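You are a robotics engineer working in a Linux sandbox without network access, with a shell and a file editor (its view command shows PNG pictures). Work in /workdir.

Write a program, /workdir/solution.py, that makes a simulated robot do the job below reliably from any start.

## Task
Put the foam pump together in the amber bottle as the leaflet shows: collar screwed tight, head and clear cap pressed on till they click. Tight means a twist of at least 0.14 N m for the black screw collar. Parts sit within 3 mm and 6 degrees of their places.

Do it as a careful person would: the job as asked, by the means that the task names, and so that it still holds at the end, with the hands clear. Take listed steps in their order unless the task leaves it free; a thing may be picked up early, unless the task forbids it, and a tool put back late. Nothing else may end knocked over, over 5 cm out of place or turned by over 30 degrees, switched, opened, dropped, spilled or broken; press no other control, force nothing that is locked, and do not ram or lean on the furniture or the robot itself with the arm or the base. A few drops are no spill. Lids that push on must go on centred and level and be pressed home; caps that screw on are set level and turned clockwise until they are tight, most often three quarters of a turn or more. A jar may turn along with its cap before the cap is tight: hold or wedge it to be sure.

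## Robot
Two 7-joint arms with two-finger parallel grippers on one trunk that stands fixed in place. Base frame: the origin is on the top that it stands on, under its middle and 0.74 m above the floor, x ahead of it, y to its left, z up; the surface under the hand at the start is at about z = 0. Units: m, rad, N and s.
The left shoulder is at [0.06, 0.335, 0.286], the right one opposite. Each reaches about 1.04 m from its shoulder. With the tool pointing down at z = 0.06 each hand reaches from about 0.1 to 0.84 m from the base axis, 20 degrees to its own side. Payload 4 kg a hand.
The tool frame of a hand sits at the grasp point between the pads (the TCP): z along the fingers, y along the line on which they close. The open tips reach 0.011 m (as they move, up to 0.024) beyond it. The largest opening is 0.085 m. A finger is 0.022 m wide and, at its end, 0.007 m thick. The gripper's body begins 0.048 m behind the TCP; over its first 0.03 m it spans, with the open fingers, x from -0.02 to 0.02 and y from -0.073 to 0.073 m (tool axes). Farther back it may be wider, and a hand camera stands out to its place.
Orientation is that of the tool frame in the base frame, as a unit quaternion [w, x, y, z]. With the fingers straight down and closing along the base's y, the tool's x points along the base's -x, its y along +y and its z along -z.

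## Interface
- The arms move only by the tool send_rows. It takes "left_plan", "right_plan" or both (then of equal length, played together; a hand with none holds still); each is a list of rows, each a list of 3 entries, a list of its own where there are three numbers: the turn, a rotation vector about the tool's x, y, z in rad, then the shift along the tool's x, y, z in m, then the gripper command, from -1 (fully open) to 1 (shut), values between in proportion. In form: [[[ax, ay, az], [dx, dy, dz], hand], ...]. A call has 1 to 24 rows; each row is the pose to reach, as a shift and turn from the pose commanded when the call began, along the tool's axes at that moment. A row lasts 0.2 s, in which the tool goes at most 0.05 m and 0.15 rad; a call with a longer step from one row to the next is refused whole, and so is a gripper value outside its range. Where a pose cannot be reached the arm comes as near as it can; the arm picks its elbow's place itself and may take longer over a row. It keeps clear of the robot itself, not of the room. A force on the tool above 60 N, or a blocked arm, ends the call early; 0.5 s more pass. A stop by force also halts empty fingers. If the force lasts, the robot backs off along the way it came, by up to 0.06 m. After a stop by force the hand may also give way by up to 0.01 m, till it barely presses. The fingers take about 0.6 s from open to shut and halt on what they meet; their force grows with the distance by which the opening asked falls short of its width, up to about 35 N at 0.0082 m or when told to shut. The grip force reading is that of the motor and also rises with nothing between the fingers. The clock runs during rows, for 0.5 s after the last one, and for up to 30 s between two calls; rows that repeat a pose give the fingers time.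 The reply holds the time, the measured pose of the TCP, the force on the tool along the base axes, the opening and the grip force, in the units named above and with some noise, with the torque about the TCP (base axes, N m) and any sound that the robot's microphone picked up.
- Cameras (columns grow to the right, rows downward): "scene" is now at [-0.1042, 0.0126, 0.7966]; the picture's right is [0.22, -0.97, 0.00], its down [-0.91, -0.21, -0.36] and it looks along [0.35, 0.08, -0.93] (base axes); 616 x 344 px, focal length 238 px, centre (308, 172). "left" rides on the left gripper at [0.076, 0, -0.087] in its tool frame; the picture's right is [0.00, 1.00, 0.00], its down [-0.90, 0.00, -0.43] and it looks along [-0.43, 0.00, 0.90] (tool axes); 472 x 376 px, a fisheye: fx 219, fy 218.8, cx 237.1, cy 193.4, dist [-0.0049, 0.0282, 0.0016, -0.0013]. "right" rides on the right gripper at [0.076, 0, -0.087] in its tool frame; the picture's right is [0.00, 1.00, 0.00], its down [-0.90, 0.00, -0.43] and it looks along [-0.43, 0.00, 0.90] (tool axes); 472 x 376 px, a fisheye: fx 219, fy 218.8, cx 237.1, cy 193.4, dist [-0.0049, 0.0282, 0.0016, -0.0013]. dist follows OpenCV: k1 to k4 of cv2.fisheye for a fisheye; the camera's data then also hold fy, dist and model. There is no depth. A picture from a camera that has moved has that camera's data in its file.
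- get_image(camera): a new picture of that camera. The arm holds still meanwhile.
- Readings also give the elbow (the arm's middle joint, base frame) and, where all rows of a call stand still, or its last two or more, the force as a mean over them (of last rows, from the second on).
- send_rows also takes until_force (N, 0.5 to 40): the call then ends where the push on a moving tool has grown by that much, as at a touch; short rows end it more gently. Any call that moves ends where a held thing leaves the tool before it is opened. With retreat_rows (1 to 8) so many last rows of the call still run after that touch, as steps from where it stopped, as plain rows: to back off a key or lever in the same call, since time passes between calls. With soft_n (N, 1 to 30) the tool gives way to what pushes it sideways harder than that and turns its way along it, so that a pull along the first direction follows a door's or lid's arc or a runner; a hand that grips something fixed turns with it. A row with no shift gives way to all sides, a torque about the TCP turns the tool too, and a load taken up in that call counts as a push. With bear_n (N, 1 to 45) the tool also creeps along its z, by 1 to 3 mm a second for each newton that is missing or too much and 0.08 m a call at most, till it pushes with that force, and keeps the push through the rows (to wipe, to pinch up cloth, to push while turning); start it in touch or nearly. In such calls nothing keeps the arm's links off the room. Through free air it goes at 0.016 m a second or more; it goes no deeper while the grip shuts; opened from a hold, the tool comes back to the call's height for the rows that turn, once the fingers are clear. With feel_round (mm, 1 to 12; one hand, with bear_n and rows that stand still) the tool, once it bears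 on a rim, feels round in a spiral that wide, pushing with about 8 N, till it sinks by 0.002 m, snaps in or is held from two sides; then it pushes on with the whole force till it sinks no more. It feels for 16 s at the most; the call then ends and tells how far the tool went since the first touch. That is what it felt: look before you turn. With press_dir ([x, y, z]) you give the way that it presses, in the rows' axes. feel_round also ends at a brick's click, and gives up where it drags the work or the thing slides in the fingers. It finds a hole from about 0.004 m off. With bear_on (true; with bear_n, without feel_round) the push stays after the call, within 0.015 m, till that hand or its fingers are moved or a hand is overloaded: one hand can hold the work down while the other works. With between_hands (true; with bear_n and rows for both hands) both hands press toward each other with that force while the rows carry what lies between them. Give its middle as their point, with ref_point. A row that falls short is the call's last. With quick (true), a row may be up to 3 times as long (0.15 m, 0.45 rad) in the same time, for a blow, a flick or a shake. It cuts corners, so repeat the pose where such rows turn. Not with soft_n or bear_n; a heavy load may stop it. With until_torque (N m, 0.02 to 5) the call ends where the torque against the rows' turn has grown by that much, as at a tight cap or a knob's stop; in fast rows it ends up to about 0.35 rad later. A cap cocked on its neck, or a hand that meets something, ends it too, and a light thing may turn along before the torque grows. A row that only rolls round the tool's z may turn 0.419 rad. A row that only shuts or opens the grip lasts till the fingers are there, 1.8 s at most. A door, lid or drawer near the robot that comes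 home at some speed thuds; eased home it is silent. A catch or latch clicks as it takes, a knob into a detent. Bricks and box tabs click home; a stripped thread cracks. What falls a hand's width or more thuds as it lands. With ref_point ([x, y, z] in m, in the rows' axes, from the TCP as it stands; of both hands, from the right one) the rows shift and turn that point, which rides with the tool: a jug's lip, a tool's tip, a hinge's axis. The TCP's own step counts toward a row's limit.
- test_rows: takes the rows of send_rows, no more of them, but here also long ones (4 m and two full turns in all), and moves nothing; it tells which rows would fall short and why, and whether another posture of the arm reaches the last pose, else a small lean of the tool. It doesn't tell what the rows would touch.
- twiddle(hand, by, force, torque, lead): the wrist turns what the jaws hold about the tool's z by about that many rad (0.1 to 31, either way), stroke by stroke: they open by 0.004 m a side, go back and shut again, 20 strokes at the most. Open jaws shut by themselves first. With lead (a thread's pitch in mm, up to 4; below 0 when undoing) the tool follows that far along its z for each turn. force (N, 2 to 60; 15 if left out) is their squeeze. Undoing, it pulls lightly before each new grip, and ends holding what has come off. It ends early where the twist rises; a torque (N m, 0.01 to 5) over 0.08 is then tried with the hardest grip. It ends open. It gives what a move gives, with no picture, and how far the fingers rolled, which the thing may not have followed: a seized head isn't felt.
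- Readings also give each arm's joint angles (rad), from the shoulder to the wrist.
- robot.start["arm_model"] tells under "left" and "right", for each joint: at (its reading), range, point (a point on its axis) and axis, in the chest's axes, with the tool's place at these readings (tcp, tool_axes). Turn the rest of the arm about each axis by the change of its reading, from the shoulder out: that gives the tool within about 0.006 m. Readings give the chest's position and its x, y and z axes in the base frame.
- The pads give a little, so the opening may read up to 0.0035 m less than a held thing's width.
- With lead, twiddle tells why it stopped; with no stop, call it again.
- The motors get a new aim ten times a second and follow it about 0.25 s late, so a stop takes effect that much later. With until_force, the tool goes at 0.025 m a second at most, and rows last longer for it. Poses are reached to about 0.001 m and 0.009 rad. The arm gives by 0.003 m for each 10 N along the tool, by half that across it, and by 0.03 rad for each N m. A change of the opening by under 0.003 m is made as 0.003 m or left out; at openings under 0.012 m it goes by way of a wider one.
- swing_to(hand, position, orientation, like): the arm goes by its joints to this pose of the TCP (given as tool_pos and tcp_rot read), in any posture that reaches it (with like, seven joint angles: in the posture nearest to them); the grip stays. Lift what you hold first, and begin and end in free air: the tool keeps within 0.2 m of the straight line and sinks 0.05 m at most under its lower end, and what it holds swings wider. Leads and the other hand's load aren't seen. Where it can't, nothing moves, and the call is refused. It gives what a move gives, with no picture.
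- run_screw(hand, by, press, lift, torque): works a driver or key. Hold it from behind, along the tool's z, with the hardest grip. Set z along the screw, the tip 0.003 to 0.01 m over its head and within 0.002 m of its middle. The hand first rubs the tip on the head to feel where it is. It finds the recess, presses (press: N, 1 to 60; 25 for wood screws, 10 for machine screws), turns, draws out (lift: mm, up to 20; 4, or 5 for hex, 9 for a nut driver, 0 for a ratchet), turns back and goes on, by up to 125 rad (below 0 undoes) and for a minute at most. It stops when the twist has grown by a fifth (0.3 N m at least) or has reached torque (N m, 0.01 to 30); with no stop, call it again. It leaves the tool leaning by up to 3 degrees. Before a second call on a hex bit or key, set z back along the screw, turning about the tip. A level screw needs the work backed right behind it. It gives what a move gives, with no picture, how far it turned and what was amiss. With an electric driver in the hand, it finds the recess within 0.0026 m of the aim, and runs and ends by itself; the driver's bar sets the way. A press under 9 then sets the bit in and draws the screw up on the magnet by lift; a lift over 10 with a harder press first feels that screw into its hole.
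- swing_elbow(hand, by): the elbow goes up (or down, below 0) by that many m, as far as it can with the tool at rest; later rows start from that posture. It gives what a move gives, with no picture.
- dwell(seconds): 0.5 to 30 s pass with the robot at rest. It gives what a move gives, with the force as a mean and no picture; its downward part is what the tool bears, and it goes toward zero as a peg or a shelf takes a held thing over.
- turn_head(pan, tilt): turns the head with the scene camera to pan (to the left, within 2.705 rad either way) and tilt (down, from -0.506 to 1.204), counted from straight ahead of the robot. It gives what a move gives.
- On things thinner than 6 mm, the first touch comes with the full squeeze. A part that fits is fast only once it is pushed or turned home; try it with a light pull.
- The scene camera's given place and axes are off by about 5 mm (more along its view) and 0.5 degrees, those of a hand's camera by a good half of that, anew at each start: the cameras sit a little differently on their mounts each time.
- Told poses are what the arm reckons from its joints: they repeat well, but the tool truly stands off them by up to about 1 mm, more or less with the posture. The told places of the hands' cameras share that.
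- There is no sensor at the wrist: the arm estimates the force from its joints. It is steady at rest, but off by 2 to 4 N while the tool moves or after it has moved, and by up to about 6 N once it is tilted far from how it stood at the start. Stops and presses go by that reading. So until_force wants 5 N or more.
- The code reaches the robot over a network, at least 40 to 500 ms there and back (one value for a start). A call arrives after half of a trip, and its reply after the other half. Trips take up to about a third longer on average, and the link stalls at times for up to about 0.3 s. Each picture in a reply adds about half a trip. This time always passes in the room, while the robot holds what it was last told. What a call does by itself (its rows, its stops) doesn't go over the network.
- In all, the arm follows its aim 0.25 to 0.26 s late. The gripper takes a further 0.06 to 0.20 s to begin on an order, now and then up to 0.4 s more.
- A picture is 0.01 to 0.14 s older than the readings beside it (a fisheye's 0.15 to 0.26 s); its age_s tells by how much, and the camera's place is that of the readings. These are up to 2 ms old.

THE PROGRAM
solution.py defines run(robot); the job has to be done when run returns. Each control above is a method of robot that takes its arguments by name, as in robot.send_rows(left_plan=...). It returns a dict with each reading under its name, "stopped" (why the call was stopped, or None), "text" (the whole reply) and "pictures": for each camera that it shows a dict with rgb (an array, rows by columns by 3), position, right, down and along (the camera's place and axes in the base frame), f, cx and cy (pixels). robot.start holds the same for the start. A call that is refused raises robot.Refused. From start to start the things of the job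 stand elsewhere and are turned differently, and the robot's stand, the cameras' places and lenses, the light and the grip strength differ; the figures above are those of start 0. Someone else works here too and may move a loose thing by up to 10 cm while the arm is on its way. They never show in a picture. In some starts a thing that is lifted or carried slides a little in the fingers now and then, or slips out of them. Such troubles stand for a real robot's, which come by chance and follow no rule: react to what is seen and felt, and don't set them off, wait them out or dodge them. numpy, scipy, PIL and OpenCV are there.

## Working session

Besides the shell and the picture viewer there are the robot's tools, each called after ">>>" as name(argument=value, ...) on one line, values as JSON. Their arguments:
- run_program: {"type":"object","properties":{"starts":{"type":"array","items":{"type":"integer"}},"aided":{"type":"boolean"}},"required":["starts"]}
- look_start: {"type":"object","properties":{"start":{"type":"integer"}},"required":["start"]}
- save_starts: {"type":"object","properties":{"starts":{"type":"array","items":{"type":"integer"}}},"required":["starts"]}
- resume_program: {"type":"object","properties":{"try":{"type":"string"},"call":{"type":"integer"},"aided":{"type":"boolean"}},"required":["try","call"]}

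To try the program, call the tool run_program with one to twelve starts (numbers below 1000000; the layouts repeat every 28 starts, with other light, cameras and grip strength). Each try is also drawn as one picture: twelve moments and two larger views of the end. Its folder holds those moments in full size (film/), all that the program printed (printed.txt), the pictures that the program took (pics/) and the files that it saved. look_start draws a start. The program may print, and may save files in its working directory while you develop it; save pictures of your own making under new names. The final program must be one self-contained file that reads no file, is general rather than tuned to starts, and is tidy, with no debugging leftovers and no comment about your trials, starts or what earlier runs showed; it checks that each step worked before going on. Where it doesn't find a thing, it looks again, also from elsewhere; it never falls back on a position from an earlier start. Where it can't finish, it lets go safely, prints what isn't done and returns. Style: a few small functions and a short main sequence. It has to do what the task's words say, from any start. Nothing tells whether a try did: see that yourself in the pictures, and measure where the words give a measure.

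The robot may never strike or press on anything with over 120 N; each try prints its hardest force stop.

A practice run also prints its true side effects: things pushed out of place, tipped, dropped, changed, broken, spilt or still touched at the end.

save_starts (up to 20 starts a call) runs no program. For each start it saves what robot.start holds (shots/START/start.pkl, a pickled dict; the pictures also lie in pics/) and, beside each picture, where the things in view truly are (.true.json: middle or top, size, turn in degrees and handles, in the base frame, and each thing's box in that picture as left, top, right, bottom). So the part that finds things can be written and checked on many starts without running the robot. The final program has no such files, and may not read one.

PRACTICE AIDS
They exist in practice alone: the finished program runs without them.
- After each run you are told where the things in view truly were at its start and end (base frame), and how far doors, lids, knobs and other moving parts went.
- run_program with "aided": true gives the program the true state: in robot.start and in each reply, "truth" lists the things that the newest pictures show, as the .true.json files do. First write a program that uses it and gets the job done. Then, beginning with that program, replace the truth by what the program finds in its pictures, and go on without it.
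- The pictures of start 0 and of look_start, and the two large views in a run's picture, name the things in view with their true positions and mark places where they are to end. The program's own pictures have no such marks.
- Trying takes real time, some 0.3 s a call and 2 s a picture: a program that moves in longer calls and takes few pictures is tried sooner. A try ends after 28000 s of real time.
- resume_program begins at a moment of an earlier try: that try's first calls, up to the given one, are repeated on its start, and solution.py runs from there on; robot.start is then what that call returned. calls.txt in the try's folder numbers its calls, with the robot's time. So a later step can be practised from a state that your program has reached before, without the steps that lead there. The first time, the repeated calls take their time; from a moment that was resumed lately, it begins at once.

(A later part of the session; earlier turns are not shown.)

```bash
cd /workdir && cat src/a_geom.py src/b_arm.py
```

```text
"""Put the foam pump together in the amber bottle.

Every part is found in the pictures by fitting its shape, taken with a grasp that both its present
place and the bottle allow, felt into its seat and checked there before the next one is fetched.
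"""
import itertools
from contextlib import suppress
from dataclasses import dataclass, replace

import cv2
import numpy as np
from scipy.spatial.distance import cdist
from scipy.spatial.transform import Rotation

MM = 0.001
X, Y, Z = np.eye(3)
TOOL_DOWN = np.diag([-1.0, 1, -1, 1])
inv, norm = np.linalg.inv, np.linalg.norm
random = np.random.default_rng(0)


class Trouble(Exception):
    """A step did not go as planned."""


def require(condition, complaint):
    if not condition:
        raise Trouble(complaint)


# ---------------------------------------------------------------- poses and solids

def unit(v):
    return v / norm(v, axis=-1, keepdims=True)


def around(count):
    return np.arange(count) * 2 * np.pi / count


def heading(angle):
    return np.stack([np.cos(angle), np.sin(angle), 0 * angle], -1)


def pose(position=(0, 0, 0), axes=np.eye(3)):
    out = np.zeros(np.broadcast_shapes(np.shape(position)[:-1], np.shape(axes)[:-2]) + (4, 4))
    out[..., :3, :3], out[..., :3, 3], out[..., 3, 3] = axes, position, 1
    return out


def spin(axis, angle):
    cross, angle = np.cross(np.eye(3), axis), np.asarray(angle, float)[..., None, None]
    return np.eye(3) + np.sin(angle) * cross + (1 - np.cos(angle)) * (cross @ cross)


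def turn(axis, angle):
    return pose(axes=spin(axis, angle))


def lifted(frame, height):
    return pose(np.multiply.outer(height, Z)) @ frame


def carry(frame, points):
    """Points, or balls (x, y, z, radius), taken out of a frame or of a stack of frames."""
    xyz = points[:, :3] @ np.swapaxes(frame[..., :3, :3], -1, -2) + frame[..., None, :3, 3]
    return np.concatenate([xyz, np.broadcast_to(points[:, 3:], xyz.shape[:-1] + (points.shape[1] - 3,))], -1)


def rod(start, end, radius):
    along = np.subtract(end, start, dtype=float)
    side = unit(np.cross(along, X if abs(along[0]) < 0.9 * norm(along) else Y))
    axes = np.column_stack([np.cross(side, unit(along)), side, unit(along)])
    return pose(start + along / 2, axes), np.array([radius, np.inf, norm(along) / 2])


def block(frame, size):
    return frame, np.array(size) / 2


def lathed(*sections, at=(0, 0)):
    """Rods on one upright axis from (bottom, top, diameter) in millimetres."""
    return [rod(MM * np.r_[at, low], MM * np.r_[at, high], MM * width / 2) for low, high, width in sections]


def moved(frame, solids):
    return [(frame @ own, half) for own, half in solids]


def distance(points, solids):
    """Signed distance from each point to the nearest of the solids."""
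    flat, best = np.ascontiguousarray(points.reshape(-1, 3).T), np.ones(points.shape[:-1]).ravel()
    for frame, half in solids:
        x, y, z = np.abs(frame[:3, :3].T @ flat - (frame[:3, 3] @ frame[:3, :3])[:, None])
        x, y, z = (np.sqrt(x * x + y * y) - half[0], -1.0, z - half[2]) if np.isinf(half[1]) else (x - half[0], y - half[1], z - half[2])
        outside = np.sqrt(np.maximum(x, 0) ** 2 + np.maximum(y, 0) ** 2 + np.maximum(z, 0) ** 2)
        best = np.minimum(best, np.where(outside > 0, outside, np.maximum(np.maximum(x, y), z)))
    return best.reshape(points.shape[:-1])


def first_hit(origin, rays, solids):
    """How far each ray runs before it meets one of the solids."""
    best = np.full(len(rays), 9.0)
    for frame, half in solids:
        start, way = (origin - frame[:3, 3]) @ frame[:3, :3], rays @ frame[:3, :3] + 1e-9
        middle, spread = -start / way, np.abs(half / way)
        if np.isinf(half[1]):
            across = (way[:, :2] ** 2).sum(1, keepdims=True)
            middle[:, :2] = -way[:, :2] @ start[:2, None] / across
            square = middle[:, :1] ** 2 - (start[:2] @ start[:2] - half[0] ** 2) / across
            spread[:, :2] = np.sign(square) * np.sqrt(np.abs(square))
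        near, far = (middle - spread).max(1), (middle + spread).min(1)
        best = np.where((near < far) & (near > 0), np.minimum(best, near), best)
    return best


def gap(balls, solids):
    return (distance(balls[..., :3], solids) - balls[..., 3]).min(-1)


def apart(balls, others):
    a, b = balls[..., :3], others[..., :3]
    square = (a * a).sum(-1)[..., None] + (b * b).sum(-1)[..., None, :] - 2 * a @ np.swapaxes(b, -1, -2)
    return (np.sqrt(np.abs(square)) - balls[..., 3:] - others[..., None, :, 3]).min((-1, -2))


def nearby(solids, point, reach):
    return [solid for solid in solids if distance(point, [solid]) < reach]


def balls_of(solids):
    """A chain of balls along each rod, wide enough to cover it."""
    chains = [carry(frame, np.array([[0, 0, z, half[0]] for z in np.linspace(-half[2], half[2], 2 + int(half[2] / 0.01))]))
              for frame, half in solids]
    return np.vstack(chains + [np.zeros((0, 4))])


# ---------------------------------------------------------------- the robot

OPEN = 0.085
TOUCH = 6.0
CAMERA_PLACE = np.array([0.076, 0, -0.087])
JOINT_WEIGHTS = np.array([1, 1.3, 1, 1, 0.7, 0.8, 0.3])
TABLE = [block(pose([0, 0, -0.5]), [4, 4, 1])]
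MAST = [rod([0, 0, 0], [0, 0, 0.09], 0.052), block(pose([-0.018, 0, 0.095]), [0.182, 0.056, 0.022]),
        rod([-0.02, 0, 0.1], [-0.16, 0, 0.75], 0.028), rod([-0.125, 0, 0.74], [-0.125, 0, 0.9], 0.075),
        block(pose([-0.6, 0, 0.5]), [1, 0.02, 1])]      # no arm reaches round behind it
ARM_BASES = [rod([0.06, y, 0], [0.06, y, 0.24], 0.06) for y in (-0.335, 0.335)]      # with the room the robot leaves round them


def tip_reach(width):
    """How far the finger tips stand beyond the tool point at this opening."""
    return np.sqrt(0.057 ** 2 - (width / 2 - 0.005) ** 2) - 0.0325


def hand_balls(width):
    tip, face, share = tip_reach(width), width / 2, width / OPEN
    root, knuckle = np.array([face + 0.021, tip - 0.052]), np.array([0.051 + 0.012 * share, -0.068 - 0.02 * share])
    side = [(x, face + 0.007, tip - z, 0.007) for x in (-0.005, 0.005) for z in (0.012, 0.022, 0.032)]
    side += [(x, face + 0.0035, tip - 0.0035, 0.004) for x in (-0.008, 0.008)]
    side += [(x, face + 0.012, tip - 0.045, 0.012) for x in (-0.006, 0.006)]
    side += [(x, *(root + s * (knuckle - root)), 0.013) for x in (-0.007, 0.007) for s in (0, 0.5, 1)]
    side += [(x, face / 2 + 0.013, -0.042 - 0.012 * share, 0.011) for x in (-0.008, 0.008)]
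    side += [(0, 0.02, -0.069, 0.021), (0, 0.012, -0.098, 0.032), (0.058, 0.026, -0.158, 0.027)]
    body = [(0, 0, -z, 0.041) for z in (0.12, 0.16, 0.2)] + [(0.082, 0, -0.103, 0.022), (-0.042, 0, -0.107, 0.025)]
    return np.vstack([side, np.multiply(side, [1, -1, 1, 1]), body])


def fingers(width):
    """The finger ends as blocks."""
    return [block(pose([0, side * (width + thick) / 2, tip_reach(width) - back - 0.0185]), [0.022, thick, 0.037])
            for side in (-1, 1) for thick, back in ((0.007, 0), (0.014, 0.006))]


def hand_points(width):
    """The hand's balls together with the sharp borders of its pads."""
    tip, face = tip_reach(width), width / 2
    pad = [(x, face + y, tip, 0) for x in np.linspace(-0.011, 0.011, 5) for y in (0, 0.007)]
    pad += [(x, face, tip - z, 0) for x in (-0.011, 0.011) for z in np.linspace(0.004, 0.028, 7)]
    return np.vstack([hand_balls(width), pad, np.multiply(pad, [1, -1, 1, 1])])


class Chain:
    """Kinematics of one arm, for many postures at once."""

    def __init__(self, start, side):
        model = start["arm_model"][side]
        frame, self.points, self.axes = pose(start["chest position"]), [], []
        for point, axis, angle in zip(np.array(model["point"]), unit(np.array(model["axis"])), model["at"]):
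            self.points.append(carry(frame, point[None])[0])
            self.axes.append(frame[:3, :3] @ axis)
            frame = frame @ pose(point) @ turn(axis, -angle) @ pose(-point)
        self.tool = frame @ pose(model["tcp"], Rotation.from_matrix(np.transpose(model["tool_axes"])).as_matrix())
        self.low, self.high = np.transpose(model["range"])

    def forward(self, q):
        """Tool poses, joint places and joint axes."""
        axes, origin, joints, pivots = np.eye(3)[None], np.zeros((len(q), 3)), [], []
        for point, axis, angle in zip(self.points, self.axes, q.T):
            joints.append(axes @ point + origin)
            axes = axes @ spin(axis, angle)
            pivots.append(axes @ axis)
            origin = joints[-1] - axes @ point
        return pose(origin, axes) @ self.tool, np.stack(joints, 1), np.stack(pivots, 1)

    def follow(self, q, target):
        """Bring each posture to the tool pose; also tell which of them get there."""
        for _ in range(5):
            tool, joints, pivots = self.forward(q)
            twist = Rotation.from_matrix(target[:3, :3] @ np.swapaxes(tool[:, :3, :3], 1, 2)).as_rotvec()
            miss = np.hstack([target[:3, 3] - tool[:, :3, 3], 0.3 * twist])
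            if np.abs(miss).max() < 1e-4:
                break
            rates = np.concatenate([np.cross(pivots, tool[:, None, :3, 3] - joints), 0.3 * pivots], 2)
            step = rates @ np.linalg.solve(np.swapaxes(rates, 1, 2) @ rates + 1e-5 * np.eye(6), miss[..., None])
            q = q + np.clip(step[..., 0], -0.4, 0.4)
        return q, norm(miss, axis=1) < 5e-4

    def slack(self, q):
        return np.minimum(q - self.low, self.high - q).min(-1)

    def within(self, q):
        return np.clip(q, self.low + 0.2, self.high - 0.2)

    def postures(self, target):
        """Postures that put the tool at the pose, with the elbow swung out in steps."""
        shoulder = self.points[1]
        upper, fore, hand = np.diff([shoulder[2], self.points[3][2], self.points[5][2], self.tool[2, 3]])
        wrist = target[:3, 3] - hand * target[:3, 2] - shoulder
        cosine = (wrist @ wrist - upper ** 2 - fore ** 2) / (2 * upper * fore)
        if not -0.86 < cosine < 0.99:
            return np.zeros((0, 7))
        bend, line = np.arccos(cosine), unit(wrist)
        lean = np.arctan2(fore * np.sin(bend), upper + fore * cosine)
        hinge = spin(line, np.linspace(-1.35, 1.35, 19)) @ unit(np.cross(Z, line))
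        along = np.cos(lean) * line + np.sin(lean) * np.cross(line, hinge)
        first = np.stack([np.cross(hinge, along), hinge, along], 2)
        last = np.swapaxes(first @ spin(Y, bend), 1, 2) @ target[:3, :3] @ self.tool[:3, :3].T
        ends = [(e, e * [1, -1, 1] + [np.pi, 0, np.pi]) for e in map(euler_angles, (first, last))]
        q = np.vstack([np.column_stack([a, np.full(len(a), bend), b]) for a, b in itertools.product(*ends)])
        q, there = self.follow(q * np.sign(np.sum(self.axes, 1)), target)
        q = (q + np.pi) % (2 * np.pi) - np.pi
        return q[there & (self.slack(q) > 0.12)]


def euler_angles(axes):
    """Turns about z, y and z that give these axes."""
    return np.column_stack([np.arctan2(axes[:, 1, 2], axes[:, 0, 2]), np.arccos(np.clip(axes[:, 2, 2], -1, 1)),
                            np.arctan2(axes[:, 2, 1], -axes[:, 2, 0])])


def link_balls(tool, joints):
    """Balls along the upper arm (the first ten, from the shoulder on), the forearm and the wrist."""
    links = [(joints[:, 1], joints[:, 3], np.linspace(0, 1, 10)), (joints[:, 3], joints[:, 5], np.linspace(0.14, 1, 7)),
             (joints[:, 5], tool[:, :3, 3], (0.12, 0.24))]
    centres = np.stack([a + s * (b - a) for a, b, steps in links for s in steps], 1)
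    radii = MM * np.array([60, 52, 49, 48, 48, 48, 48, 50, 54, 60, 51, 47, 44, 43, 44, 48, 51, 47, 43])
    return np.dstack([centres, np.broadcast_to(radii, centres.shape[:2])])


def route(chain, start, goal, clearance, margin, rounds=60):
    """Postures to pass between two postures, from two random trees that grow until they meet."""
    ends = np.array([start, goal])
    room = clearance(ends) - 0.002

    def free_share(a, b, count):
        q = np.linspace(a, b, count + 1)[1:].reshape(-1, 7)
        need = np.minimum(margin, (room + 0.03 * norm(q[:, None, :6] - ends[:, :6], axis=2)).min(1))
        return np.cumprod((clearance(q) >= need).reshape(count, -1), 0).mean(0)

    def joined(a, b):
        return all(free_share(a, b, 1 + int(np.abs(b - a).max() / step))[0] == 1 for step in (0.3, 0.04))

    trees, tried = [[[start]], [[goal]]], np.zeros((1, 1))
    for _ in range(rounds):
        tips = [np.array([path[-1] for path in tree]) for tree in trees]
        tried = np.pad(tried, [(0, len(own) - size) for own, size in zip(tips, tried.shape)])
        spans = cdist(*(own * JOINT_WEIGHTS for own in tips)) + tried
        for i, j in zip(*np.unravel_index(np.argsort(spans, None)[:6], spans.shape)):
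            tried[i] += 0.1
            tried[:, j] += 0.1
            if joined(tips[0][i], tips[1][j]):
                path, short = trees[0][i] + trees[1][j][::-1], [0]
                while short[-1] < len(path) - 1:
                    short.append(next(k for k in range(len(path) - 1, 0, -1) if k == short[-1] + 1 or joined(path[short[-1]], path[k])))
                return [path[k] for k in short[1:]]
        for tree, own, others in zip(trees, tips, tips[::-1]):
            aims = np.vstack([random.choice(own, 12), random.choice(others, 12)]) + 0.8 * random.standard_normal((24, 7))
            nearest = cdist(aims * JOINT_WEIGHTS, own * JOINT_WEIGHTS).argmin(1)
            steps = 0.7 * unit(chain.within(aims) - own[nearest])
            shares = free_share(own[nearest], chain.within(own[nearest] + steps), 10)
            tree += [tree[i] + [own[i] + share * (chain.within(own[i] + step) - own[i])]
                     for i, step, share in zip(nearest, steps, shares) if share > 0.25]
    return None


class Arm:
    """One arm: its readings, the pose it was last told and its basic moves."""

    def __init__(self, robot, side, clues):
        self.robot, self.side, self.chain, self.clues = robot, side, Chain(robot.start, side), clues
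        self.part, self.grasp, self.opening, self.clicked = None, None, OPEN, False
        self.shunned = []      # postures to which no way was found
        self.read(robot.start)

    def read(self, reply, aim=None):
        self.q = np.array(reply[self.side + "_joint angles"])
        axes = Rotation.from_quat(np.roll(reply[self.side + "_tcp_rot"], -1)).as_matrix()
        self.tool = pose(reply[self.side + "_tool_pos"], axes)
        self.width, self.force = reply[self.side + "_grip_width"], np.array(reply[self.side + "_contact_force"])
        self.aim = self.tool if aim is None else aim
        self.reply, self.clicked = reply, self.clicked or "snap" in str(reply.get("heard"))
        if self.part and not self.holding():
            self.clues[self.part], self.part = self.tool[:3, 3], None
            raise Trouble("it slipped out of the fingers")

    def holding(self):
        return self.reply[self.side + "_grasp_force"] > 1.5 and self.width > self.opening

    def balls(self, loaded=True):
        tool, joints, _ = self.chain.forward(self.q[None])
        return np.vstack([link_balls(tool, joints)[0], carry(self.tool, self.hand(loaded))])

    def balls_at(self, q, width):
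        tool, joints, _ = self.chain.forward(q[None])
        return np.vstack([link_balls(tool, joints)[0], carry(tool[0], hand_balls(width))])

    def hand(self, loaded=True):
        load = moved(inv(self.grasp.tool), self.part.solids) if self.part and loaded else []
        return np.vstack([hand_balls(self.width), balls_of(load)])

    def clearance(self, q, solids, other, hand):
        """Least distance in each posture to the things and to the robot itself; a sagging elbow counts as lack of room."""
        tool, joints, _ = self.chain.forward(q)
        links, hands = link_balls(tool, joints), carry(tool, hand)
        outer = np.concatenate([links[:, 10:], hands], 1)
        line = unit(joints[:, 5] - joints[:, 1])
        upright = (unit(np.cross(line, joints[:, 3] - joints[:, 1])) * unit(np.cross(line, Z))).sum(1)
        return np.min([gap(links[:, 2:], MAST) - 0.012, gap(outer, ARM_BASES), apart(outer[:, 5:], links[:, :4]) - 0.032,
                       apart(np.concatenate([links, hands], 1), other) - 0.017, gap(hands, solids + MAST),
                       gap(links[:, 2:4], solids) + 0.022, gap(links[:, 4:], solids), 0.3 * (upright - 0.15), 0.7 - tool[:, 2, 3]], 0)

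    def swing(self, q, halvings=3):
        """Go by the joints, in halves where the tool would stray far from the straight line; tell whether that worked."""
        tools = self.chain.forward(np.linspace(self.q, q, 15))[0]
        line = tools[:, :3, 3]
        if norm(line - np.linspace(line[0], line[-1], 15), axis=1).max() < 0.1 and line[:, 2].min() > line[[0, -1], 2].min() - 0.03:
            quaternion = np.roll(Rotation.from_matrix(tools[-1, :3, :3]).as_quat(), 1)
            with suppress(self.robot.Refused):
                reply = self.robot.swing_to(hand=self.side, position=line[-1].tolist(), orientation=quaternion.tolist(), like=q.tolist())
                self.read(reply, None if reply["stopped"] else tools[-1])
                require(not reply["stopped"], f"the {self.side} arm was stopped: {reply['stopped']}")
                return np.abs(self.q - q).max() < 0.15
        return halvings > 0 and self.swing((self.q + q) / 2, halvings - 1) and self.swing(q, halvings - 1)

    def move(self, target, step=0.02, touch=None):
        """Go straight to a pose; with touch, only until the push has grown by so much. Tell whether it got there."""
        start, change = self.aim, inv(self.aim) @ target
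        twist, way = Rotation.from_matrix(change[:3, :3]).as_rotvec(), change[:3, 3]
        count = int(np.clip(max(norm(way) / step, norm(twist) / 0.1) + 1, 1, 24))
        grip = float(np.clip(1 - 2 * self.opening / OPEN, -1, 1))
        rows = [[(twist * s).tolist(), (way * s).tolist(), grip] for s in np.arange(1, count + 1) / count]
        reply = self.robot.send_rows(**{self.side + "_plan": rows}, **({"until_force": touch} if touch else {}))
        self.read(reply, target)
        if reply["stopped"]:
            share = np.clip((inv(start) @ self.tool)[:3, 3] @ way / (way @ way + 1e-12), 0, 1)
            self.aim = start @ pose(share * way, Rotation.from_rotvec(share * twist).as_matrix())
        if norm(self.aim[:3, 3] - self.tool[:3, 3]) > 0.0035 + norm(self.force) / 1500:
            self.aim = self.tool
        return self.aim is target

    def ease(self, target):
        """Go slowly to a pose unless something is in the way; a single stop may be only the force reading's drift."""
        return self.move(target, 0.004, TOUCH) or self.move(target, 0.004, TOUCH)

    def grip(self, opening):
        self.opening = float(np.clip(opening, 0, OPEN))
        self.move(self.aim)
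```

```bash
cd /workdir && cat src/c_parts.py src/e_plan.py
```

```text
# ---------------------------------------------------------------- the things of the job

@dataclass(eq=False)
class Band:
    """A stretch of an axis in a part that may be gripped, the width there and by how much less the fingers are closed."""
    low: float
    high: float
    width: float
    squeeze: float
    frame: np.ndarray         # has that axis as its z
    azimuths: list            # round it, if not all will do


@dataclass(eq=False)
class Thing:
    """Shape and handling data; a thing's frame is at its foot, with z up as it sits in the bottle."""
    name: str
    colour: str
    solids: list
    holes: list = ()          # mouths of its bores, which show as edges
    bands: list = ()
    seat: float = 0.0         # height of its foot when it rests in its place
    proud: float = 0.0        # how far above its seat it stands before it is screwed or pressed home
    catch: float = 0.0        # how far above that it rests until it gets a firm push
    drop: float = 0.0         # how far above its seat it may be let go
    rest: float = 90.0        # tilt of its axis in degrees when it lies on its side

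    def __post_init__(self):
        sizes = [np.where(np.isinf(half), half[0], half) for _, half in self.solids]
        self.height, self.size = top_of(self.solids), np.max(sizes)
        self.middle = np.average([frame[:3, 3] for frame, _ in self.solids], 0, np.prod(sizes, 1))
        self.skin = np.vstack([carry(frame, skin_of(half)) for frame, half in self.solids])


def skin_of(half):
    """Points all over a rod's side, or a block's corners."""
    if np.isfinite(half[1]):
        return np.array(list(itertools.product((-1, 1), repeat=3))) * half
    return np.vstack([heading(around(16)) * half[0] + z * Z for z in np.linspace(-half[2], half[2], 2 + int(half[2] / 0.005))])


def top_of(solids):
    return max(frame[2, 3] + half[2] for frame, half in solids if frame[2, 2] > 0.5)


def band(low, high, width, squeeze=3, frame=np.eye(4), azimuths=()):
    return Band(MM * low, MM * high, MM * width, MM * squeeze, frame, np.radians(azimuths))


def mouths(*rows, at=(0, 0)):
    return lathed(*[(height - 0.01, height + 0.01, width) for height, width in rows], at=at)


SPOUT = block(pose([0.0095, 0, 0.0243]), [0.018, 0.01, 0.008])
OVER_SPOUT = band(19, 29, 30.5, 9, pose(0.0033 * X), [side + turned for side in (90, -90) for turned in range(-30, 31, 10)])
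END_TO_END = band(-8, 8, 30, 4, pose(0.015 * Z) @ turn(X, np.pi / 2), [0, 180])
WALL = band(7, 10, 10, 1.7, azimuths=range(0, 360, 30))      # the finger inside the ring wedges in a harder or a skewed grip
BOTTLE = Thing("amber bottle", "amber", lathed((0, 85, 55.5), (96.5, 113, 40)))
SEAL = Thing("neck seal", "red", lathed((0, 6, 34), (6, 9, 40)), mouths((9, 28.5)), [WALL], 0.107, drop=0.002)
BARREL = Thing("pump barrel", "white", lathed((0, 54, 5.5), (54, 80.5, 16), (80.5, 118, 28), (106, 109.3, 39)), mouths((118, 23)),
               [band(106, 109.5, 39, 5), band(109.5, 118, 28.5), band(88, 106, 28)], 0.010, drop=0.012, rest=81)
SPRING = Thing("pump spring", "glitter", lathed((0, 52, 10)), [], [band(20, 52, 10)], 0.066, drop=0.022)
PISTON = Thing("teal piston", "teal", lathed((0, 13, 22), (13, 52, 12.8)), mouths((52, 10.5)), [band(14, 52, 13.5), band(2, 13, 22)], 0.108, rest=96)
COLLAR = Thing("black screw collar", "black", lathed((0, 27.5, 47.3), (27.5, 32, 43), (32, 37, 22)), mouths((37, 14.3)),
               [band(4, 27, 46.7, 7)], 0.101, proud=0.0065)
GAUZE = Thing("yellow gauze insert", "yellow", lathed((0, 20, 9)), mouths((0, 6.2), (20, 6.2)), [band(0, 20, 9)], 0.150, drop=0.003)
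HEAD = Thing("white pump head", "white", lathed((0, 14, 20.7), (14, 30, 24)) + [SPOUT], mouths((0, 15)),
             [band(14, 30, 24), band(0, 14, 20.5), OVER_SPOUT, END_TO_END], 0.146, proud=0.005, catch=0.004)
CAP = Thing("clear dust cap", "clear", lathed((0, 53, 47)), [], [band(20, 53, 46.3)], 0.1295, proud=0.001)
SHOULDER = lathed((85, 96.5, 50))
BOTTLE_HOLDS = [pose(height * Z) @ turn(Y, tilt) @ TOOL_DOWN @ turn(Z, roll) @ pose(-0.009 * Z)      # between the table and a hand at the collar
                for height, tilt, roll in ((0.044, 1.33, 0), (0.035, 1.25, 0), (0.037, 1.0, np.pi))]
PARTS = [SEAL, BARREL, SPRING, PISTON, COLLAR, GAUZE, HEAD, CAP]

STATIONS = {SEAL: (-105, -40, 21), SPRING: (-35, -40, 9), GAUZE: (35, -40, 21), HEAD: (105, -40, 9),
            PISTON: (-105, 40, 9), COLLAR: (-35, 40, 9), CAP: (35, 40, 9), BARREL: (105, 40, 13)}
PEGS = {SEAL: [(9, 21, 32), (21, 26.5, 25)], SPRING: [(9, 27, 22)], GAUZE: [(9, 27, 19.5)], HEAD: [(9, 18, 11.5)],
        PISTON: [(9, 17, 8)], COLLAR: [(9, 17, 25)], CAP: [(9, 16, 35.5)], BARREL: [(9, 93, 32)]}
BOARD = Thing("pump drying board", "wood", [block(pose([0, 0, 0.0045]), [0.28, 0.15, 0.009])]
              + [solid for part, peg in PEGS.items() for solid in lathed(*peg, at=STATIONS[part][:2])])
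LEAFLET = Thing("leaflet", "paper", [block(pose([0, -0.095, 0]) @ turn(X, -0.51) @ pose([0, 0.001, 0.152]), [0.421, 0.002, 0.304])])
EASEL = [(frame, half + 0.015) for frame, half in      # the leaflet on its prop, with room to spare
         LEAFLET.solids + [block(pose([0, 0.03, 0.06]), [0.42, 0.13, 0.12]), block(pose([0, 0.04, 0.1]), [0.42, 0.075, 0.2])]]
TOP = Thing("table", "table", [block(pose([0, 0, -0.02]), [0.8, 1.22, 0.04])])
PADS = Thing("open finger pads", "mixed", [block(pose([0, side * y, -0.008]), [0.0217, thick, 0.037])
                                           for side in (-1, 1) for y, thick in ((0.04325, 0.0015), (0.0465, 0.005))])

# Ranges of red over green, blue over green and brightness, as logarithms and counted from the table's.
COLOURS = {"table": [(-0.02, 0.02), (-0.03, 0.03), (-0.6, 0.4)], "wood": [(0.13, 0.21), (-0.35, -0.17), (-0.6, 0.35)],
           "paper": [(0.06, 0.13), (-0.1, -0.03), (0.05, 0.7)], "white": [(0.055, 0.1), (-0.08, -0.02), (-0.3, 0.7)],
           "amber": [(0.27, 0.6), (-0.6, -0.05), (-1.2, -0.2)], "red": [(0.5, 1.2), (-0.5, -0.1), (-0.8, 0.4)],
           "teal": [(-1.0, -0.15), (-0.2, 0.1), (-1.3, 0.2)], "black": [(-0.05, 0.2), (-0.2, 0.1), (-3, -0.7)],
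           "yellow": [(0.12, 0.45), (-1.5, -0.42), (-1.0, 0.6)], "clear": [(-0.07, -0.025), (0.045, 0.12), (-0.6, 0.5)]}


def lowest(part, axes):
    """Height of a part's lowest point over its frame's origin when it is turned like that."""
    ups = [(axes @ frame[:3, 2:], half) for frame, half in part.solids]
    return np.min([up[..., 2, 1] - np.abs(up[..., 2, 0]) * half[2] - np.sqrt(np.abs(1 - up[..., 2, 0] ** 2)) * half[0] for up, half in ups], 0)


def lying(part):
    """A part's pose when it rests on its side at the origin with its top toward x."""
    frame = turn(Y, np.radians(part.rest))
    return pose(-frame[:3, 2] * part.height / 2 * [1, 1, 0] - lowest(part, (frame @ turn(Z, np.pi / 2))[:3, :3]) * Z) @ frame


# ---------------------------------------------------------------- planning grasps

@dataclass
class Grasp:
    tool: np.ndarray          # the tool's pose in the part's frame
    band: Band
    opening: float
    cost: float


def holds(band, tilt):
    """Tool poses at this tilt from a part's axis that hold the band, and what each lacks of a perfect hold."""
    heights = [band.low + 0.0102] if band is WALL else np.arange(band.low - 0.006, band.high + 0.008, 0.002)
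    backs = np.arange(0, 0.011, 0.002) * np.sign(np.sin(tilt)) if abs(np.sin(tilt)) > 0.1 else [0]
    tools = pose([(-back, 0.0146 * (band is WALL), height) for back in backs for height in heights])
    tools = tools @ turn(Y, -tilt) @ TOOL_DOWN @ pose([0, 0, 0.01 - tip_reach(band.width)])
    x, _, z = np.moveaxis(carry(inv(tools), np.outer(np.linspace(band.low, band.high, 15), Z)), -1, 0)
    behind = tip_reach(band.width) - z
    inside = np.min([0.011 - np.abs(x), behind, 0.037 - behind], 0)
    depth, length = inside.max(-1), (inside > 0).mean(-1) * (band.high - band.low)
    lack = 2 * np.maximum(0, 1 - depth / 0.008) + np.maximum(0, 1 - length / 0.014) + np.maximum(0, 3 - length / 0.002)
    good = (depth > 0.0025) & (length > min(0.005, 0.8 * (band.high - band.low)))
    return tools[good], lack[good]


def release_height(part, width, tools, below, room=1.5 * MM):
    """How far above its seat the part has to be let go for the fingers to clear what is below."""
    hand = np.vstack([hand_points(width), hand_points(width + 0.008)])
    heights = np.r_[np.arange(0, part.drop + MM / 2, MM), np.inf]
    clear = [gap(carry(lifted(tools, part.seat + part.proud + h), hand), below) > room - 2.5 * MM * (part is SEAL) for h in heights[:-1]]
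    return heights[np.argmax(clear + [np.full(np.shape(clear[0]), True)], 0)]


def approach(tool):
    return pose(0.05 * unit(Z - tool[..., :3, 2])) @ tool


def best_grasp(part, band, place, options, costs, solids):
    """The cheapest of some like tool poses, if any fits, counting also how narrowly the hand gets there."""
    own = [] if band is WALL else moved(place, part.solids)
    wider = [(frame, half) for frame, half in own if half[0] > band.width / 2 + MM or np.isfinite(half[1]) and not len(band.azimuths)]
    tools, least = place @ options, (0.5 if band is WALL else 1.2) * MM
    shut = gap(carry(tools, hand_points(band.width)), solids + wider)
    order = np.argsort(costs + 100 * np.maximum(0, 0.005 - shut) + 100 * (shut < least))[:4]
    order, found = order[shut[order] > least], []
    for play in ((0.005,) if band is WALL else (0.009, 0.006, 0.004)) if len(order) else ():
        opening = band.width + 2 * play
        way = np.linspace(tools[order], approach(tools[order]), 5)
        room = np.minimum(gap(carry(way, hand_points(opening)), solids + own).min(0), shut[order])
        total = costs[order] + 100 * np.maximum(0, 0.005 - room) + 20 * np.maximum(0, 0.012 - room) + 40 * (0.009 - play)
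        found += [Grasp(options[i], band, opening, cost) for i, cost, fits in zip(order, total, room > least) if fits]
        if room[0] > 0.005:
            break
    return sorted(found, key=lambda grasp: grasp.cost)[:1]


def grasps(part, place, solids, below=None):
    """Grasps of a part where it lies, cheapest first; with below, only such as can also put it into the bottle."""
    solids = nearby(solids + MAST + ARM_BASES, place[:3, 3], 0.3)
    kinds, found, drops = [], [], {}
    for band in part.bands:
        for tilt in [0] if band is WALL else np.radians(np.arange(-165, 181, 15)):
            tools, lack = holds(band, tilt)
            azimuths = band.azimuths if len(band.azimuths) else np.arctan2(place[2, 1], place[2, 0]) + around(24)
            for frame in band.frame @ turn(Z, azimuths) if len(tools) else []:
                up = (place @ frame @ tools[0])[2, :3]
                if up[2] < 0.01 and abs(up[1]) < 0.45:
                    awkward = 0.8 * (1 + up[2]) + 0.25 * abs(tilt) + 1.5 * max(0, -up[0]) + 2 * abs(up[1])
                    kinds.append((band, tilt, frame @ tools, lack + awkward))
    for band, tilt, options, costs in sorted(kinds, key=lambda kind: kind[3].min()):
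        found.sort(key=lambda grasp: -grasp.cost)
        while found and found[-1].cost < costs.min() + 0.3:
            yield found.pop()
        if (band, tilt) not in drops:
            drops[band, tilt] = 0 if below is None else release_height(part, band.width, options, below)
        costs = costs + 30 * drops[band, tilt]
        if costs.min() < np.inf:
            found += best_grasp(part, band, place, options[costs < np.inf], costs[costs < np.inf], solids)
    yield from sorted(found, key=lambda grasp: grasp.cost)
```

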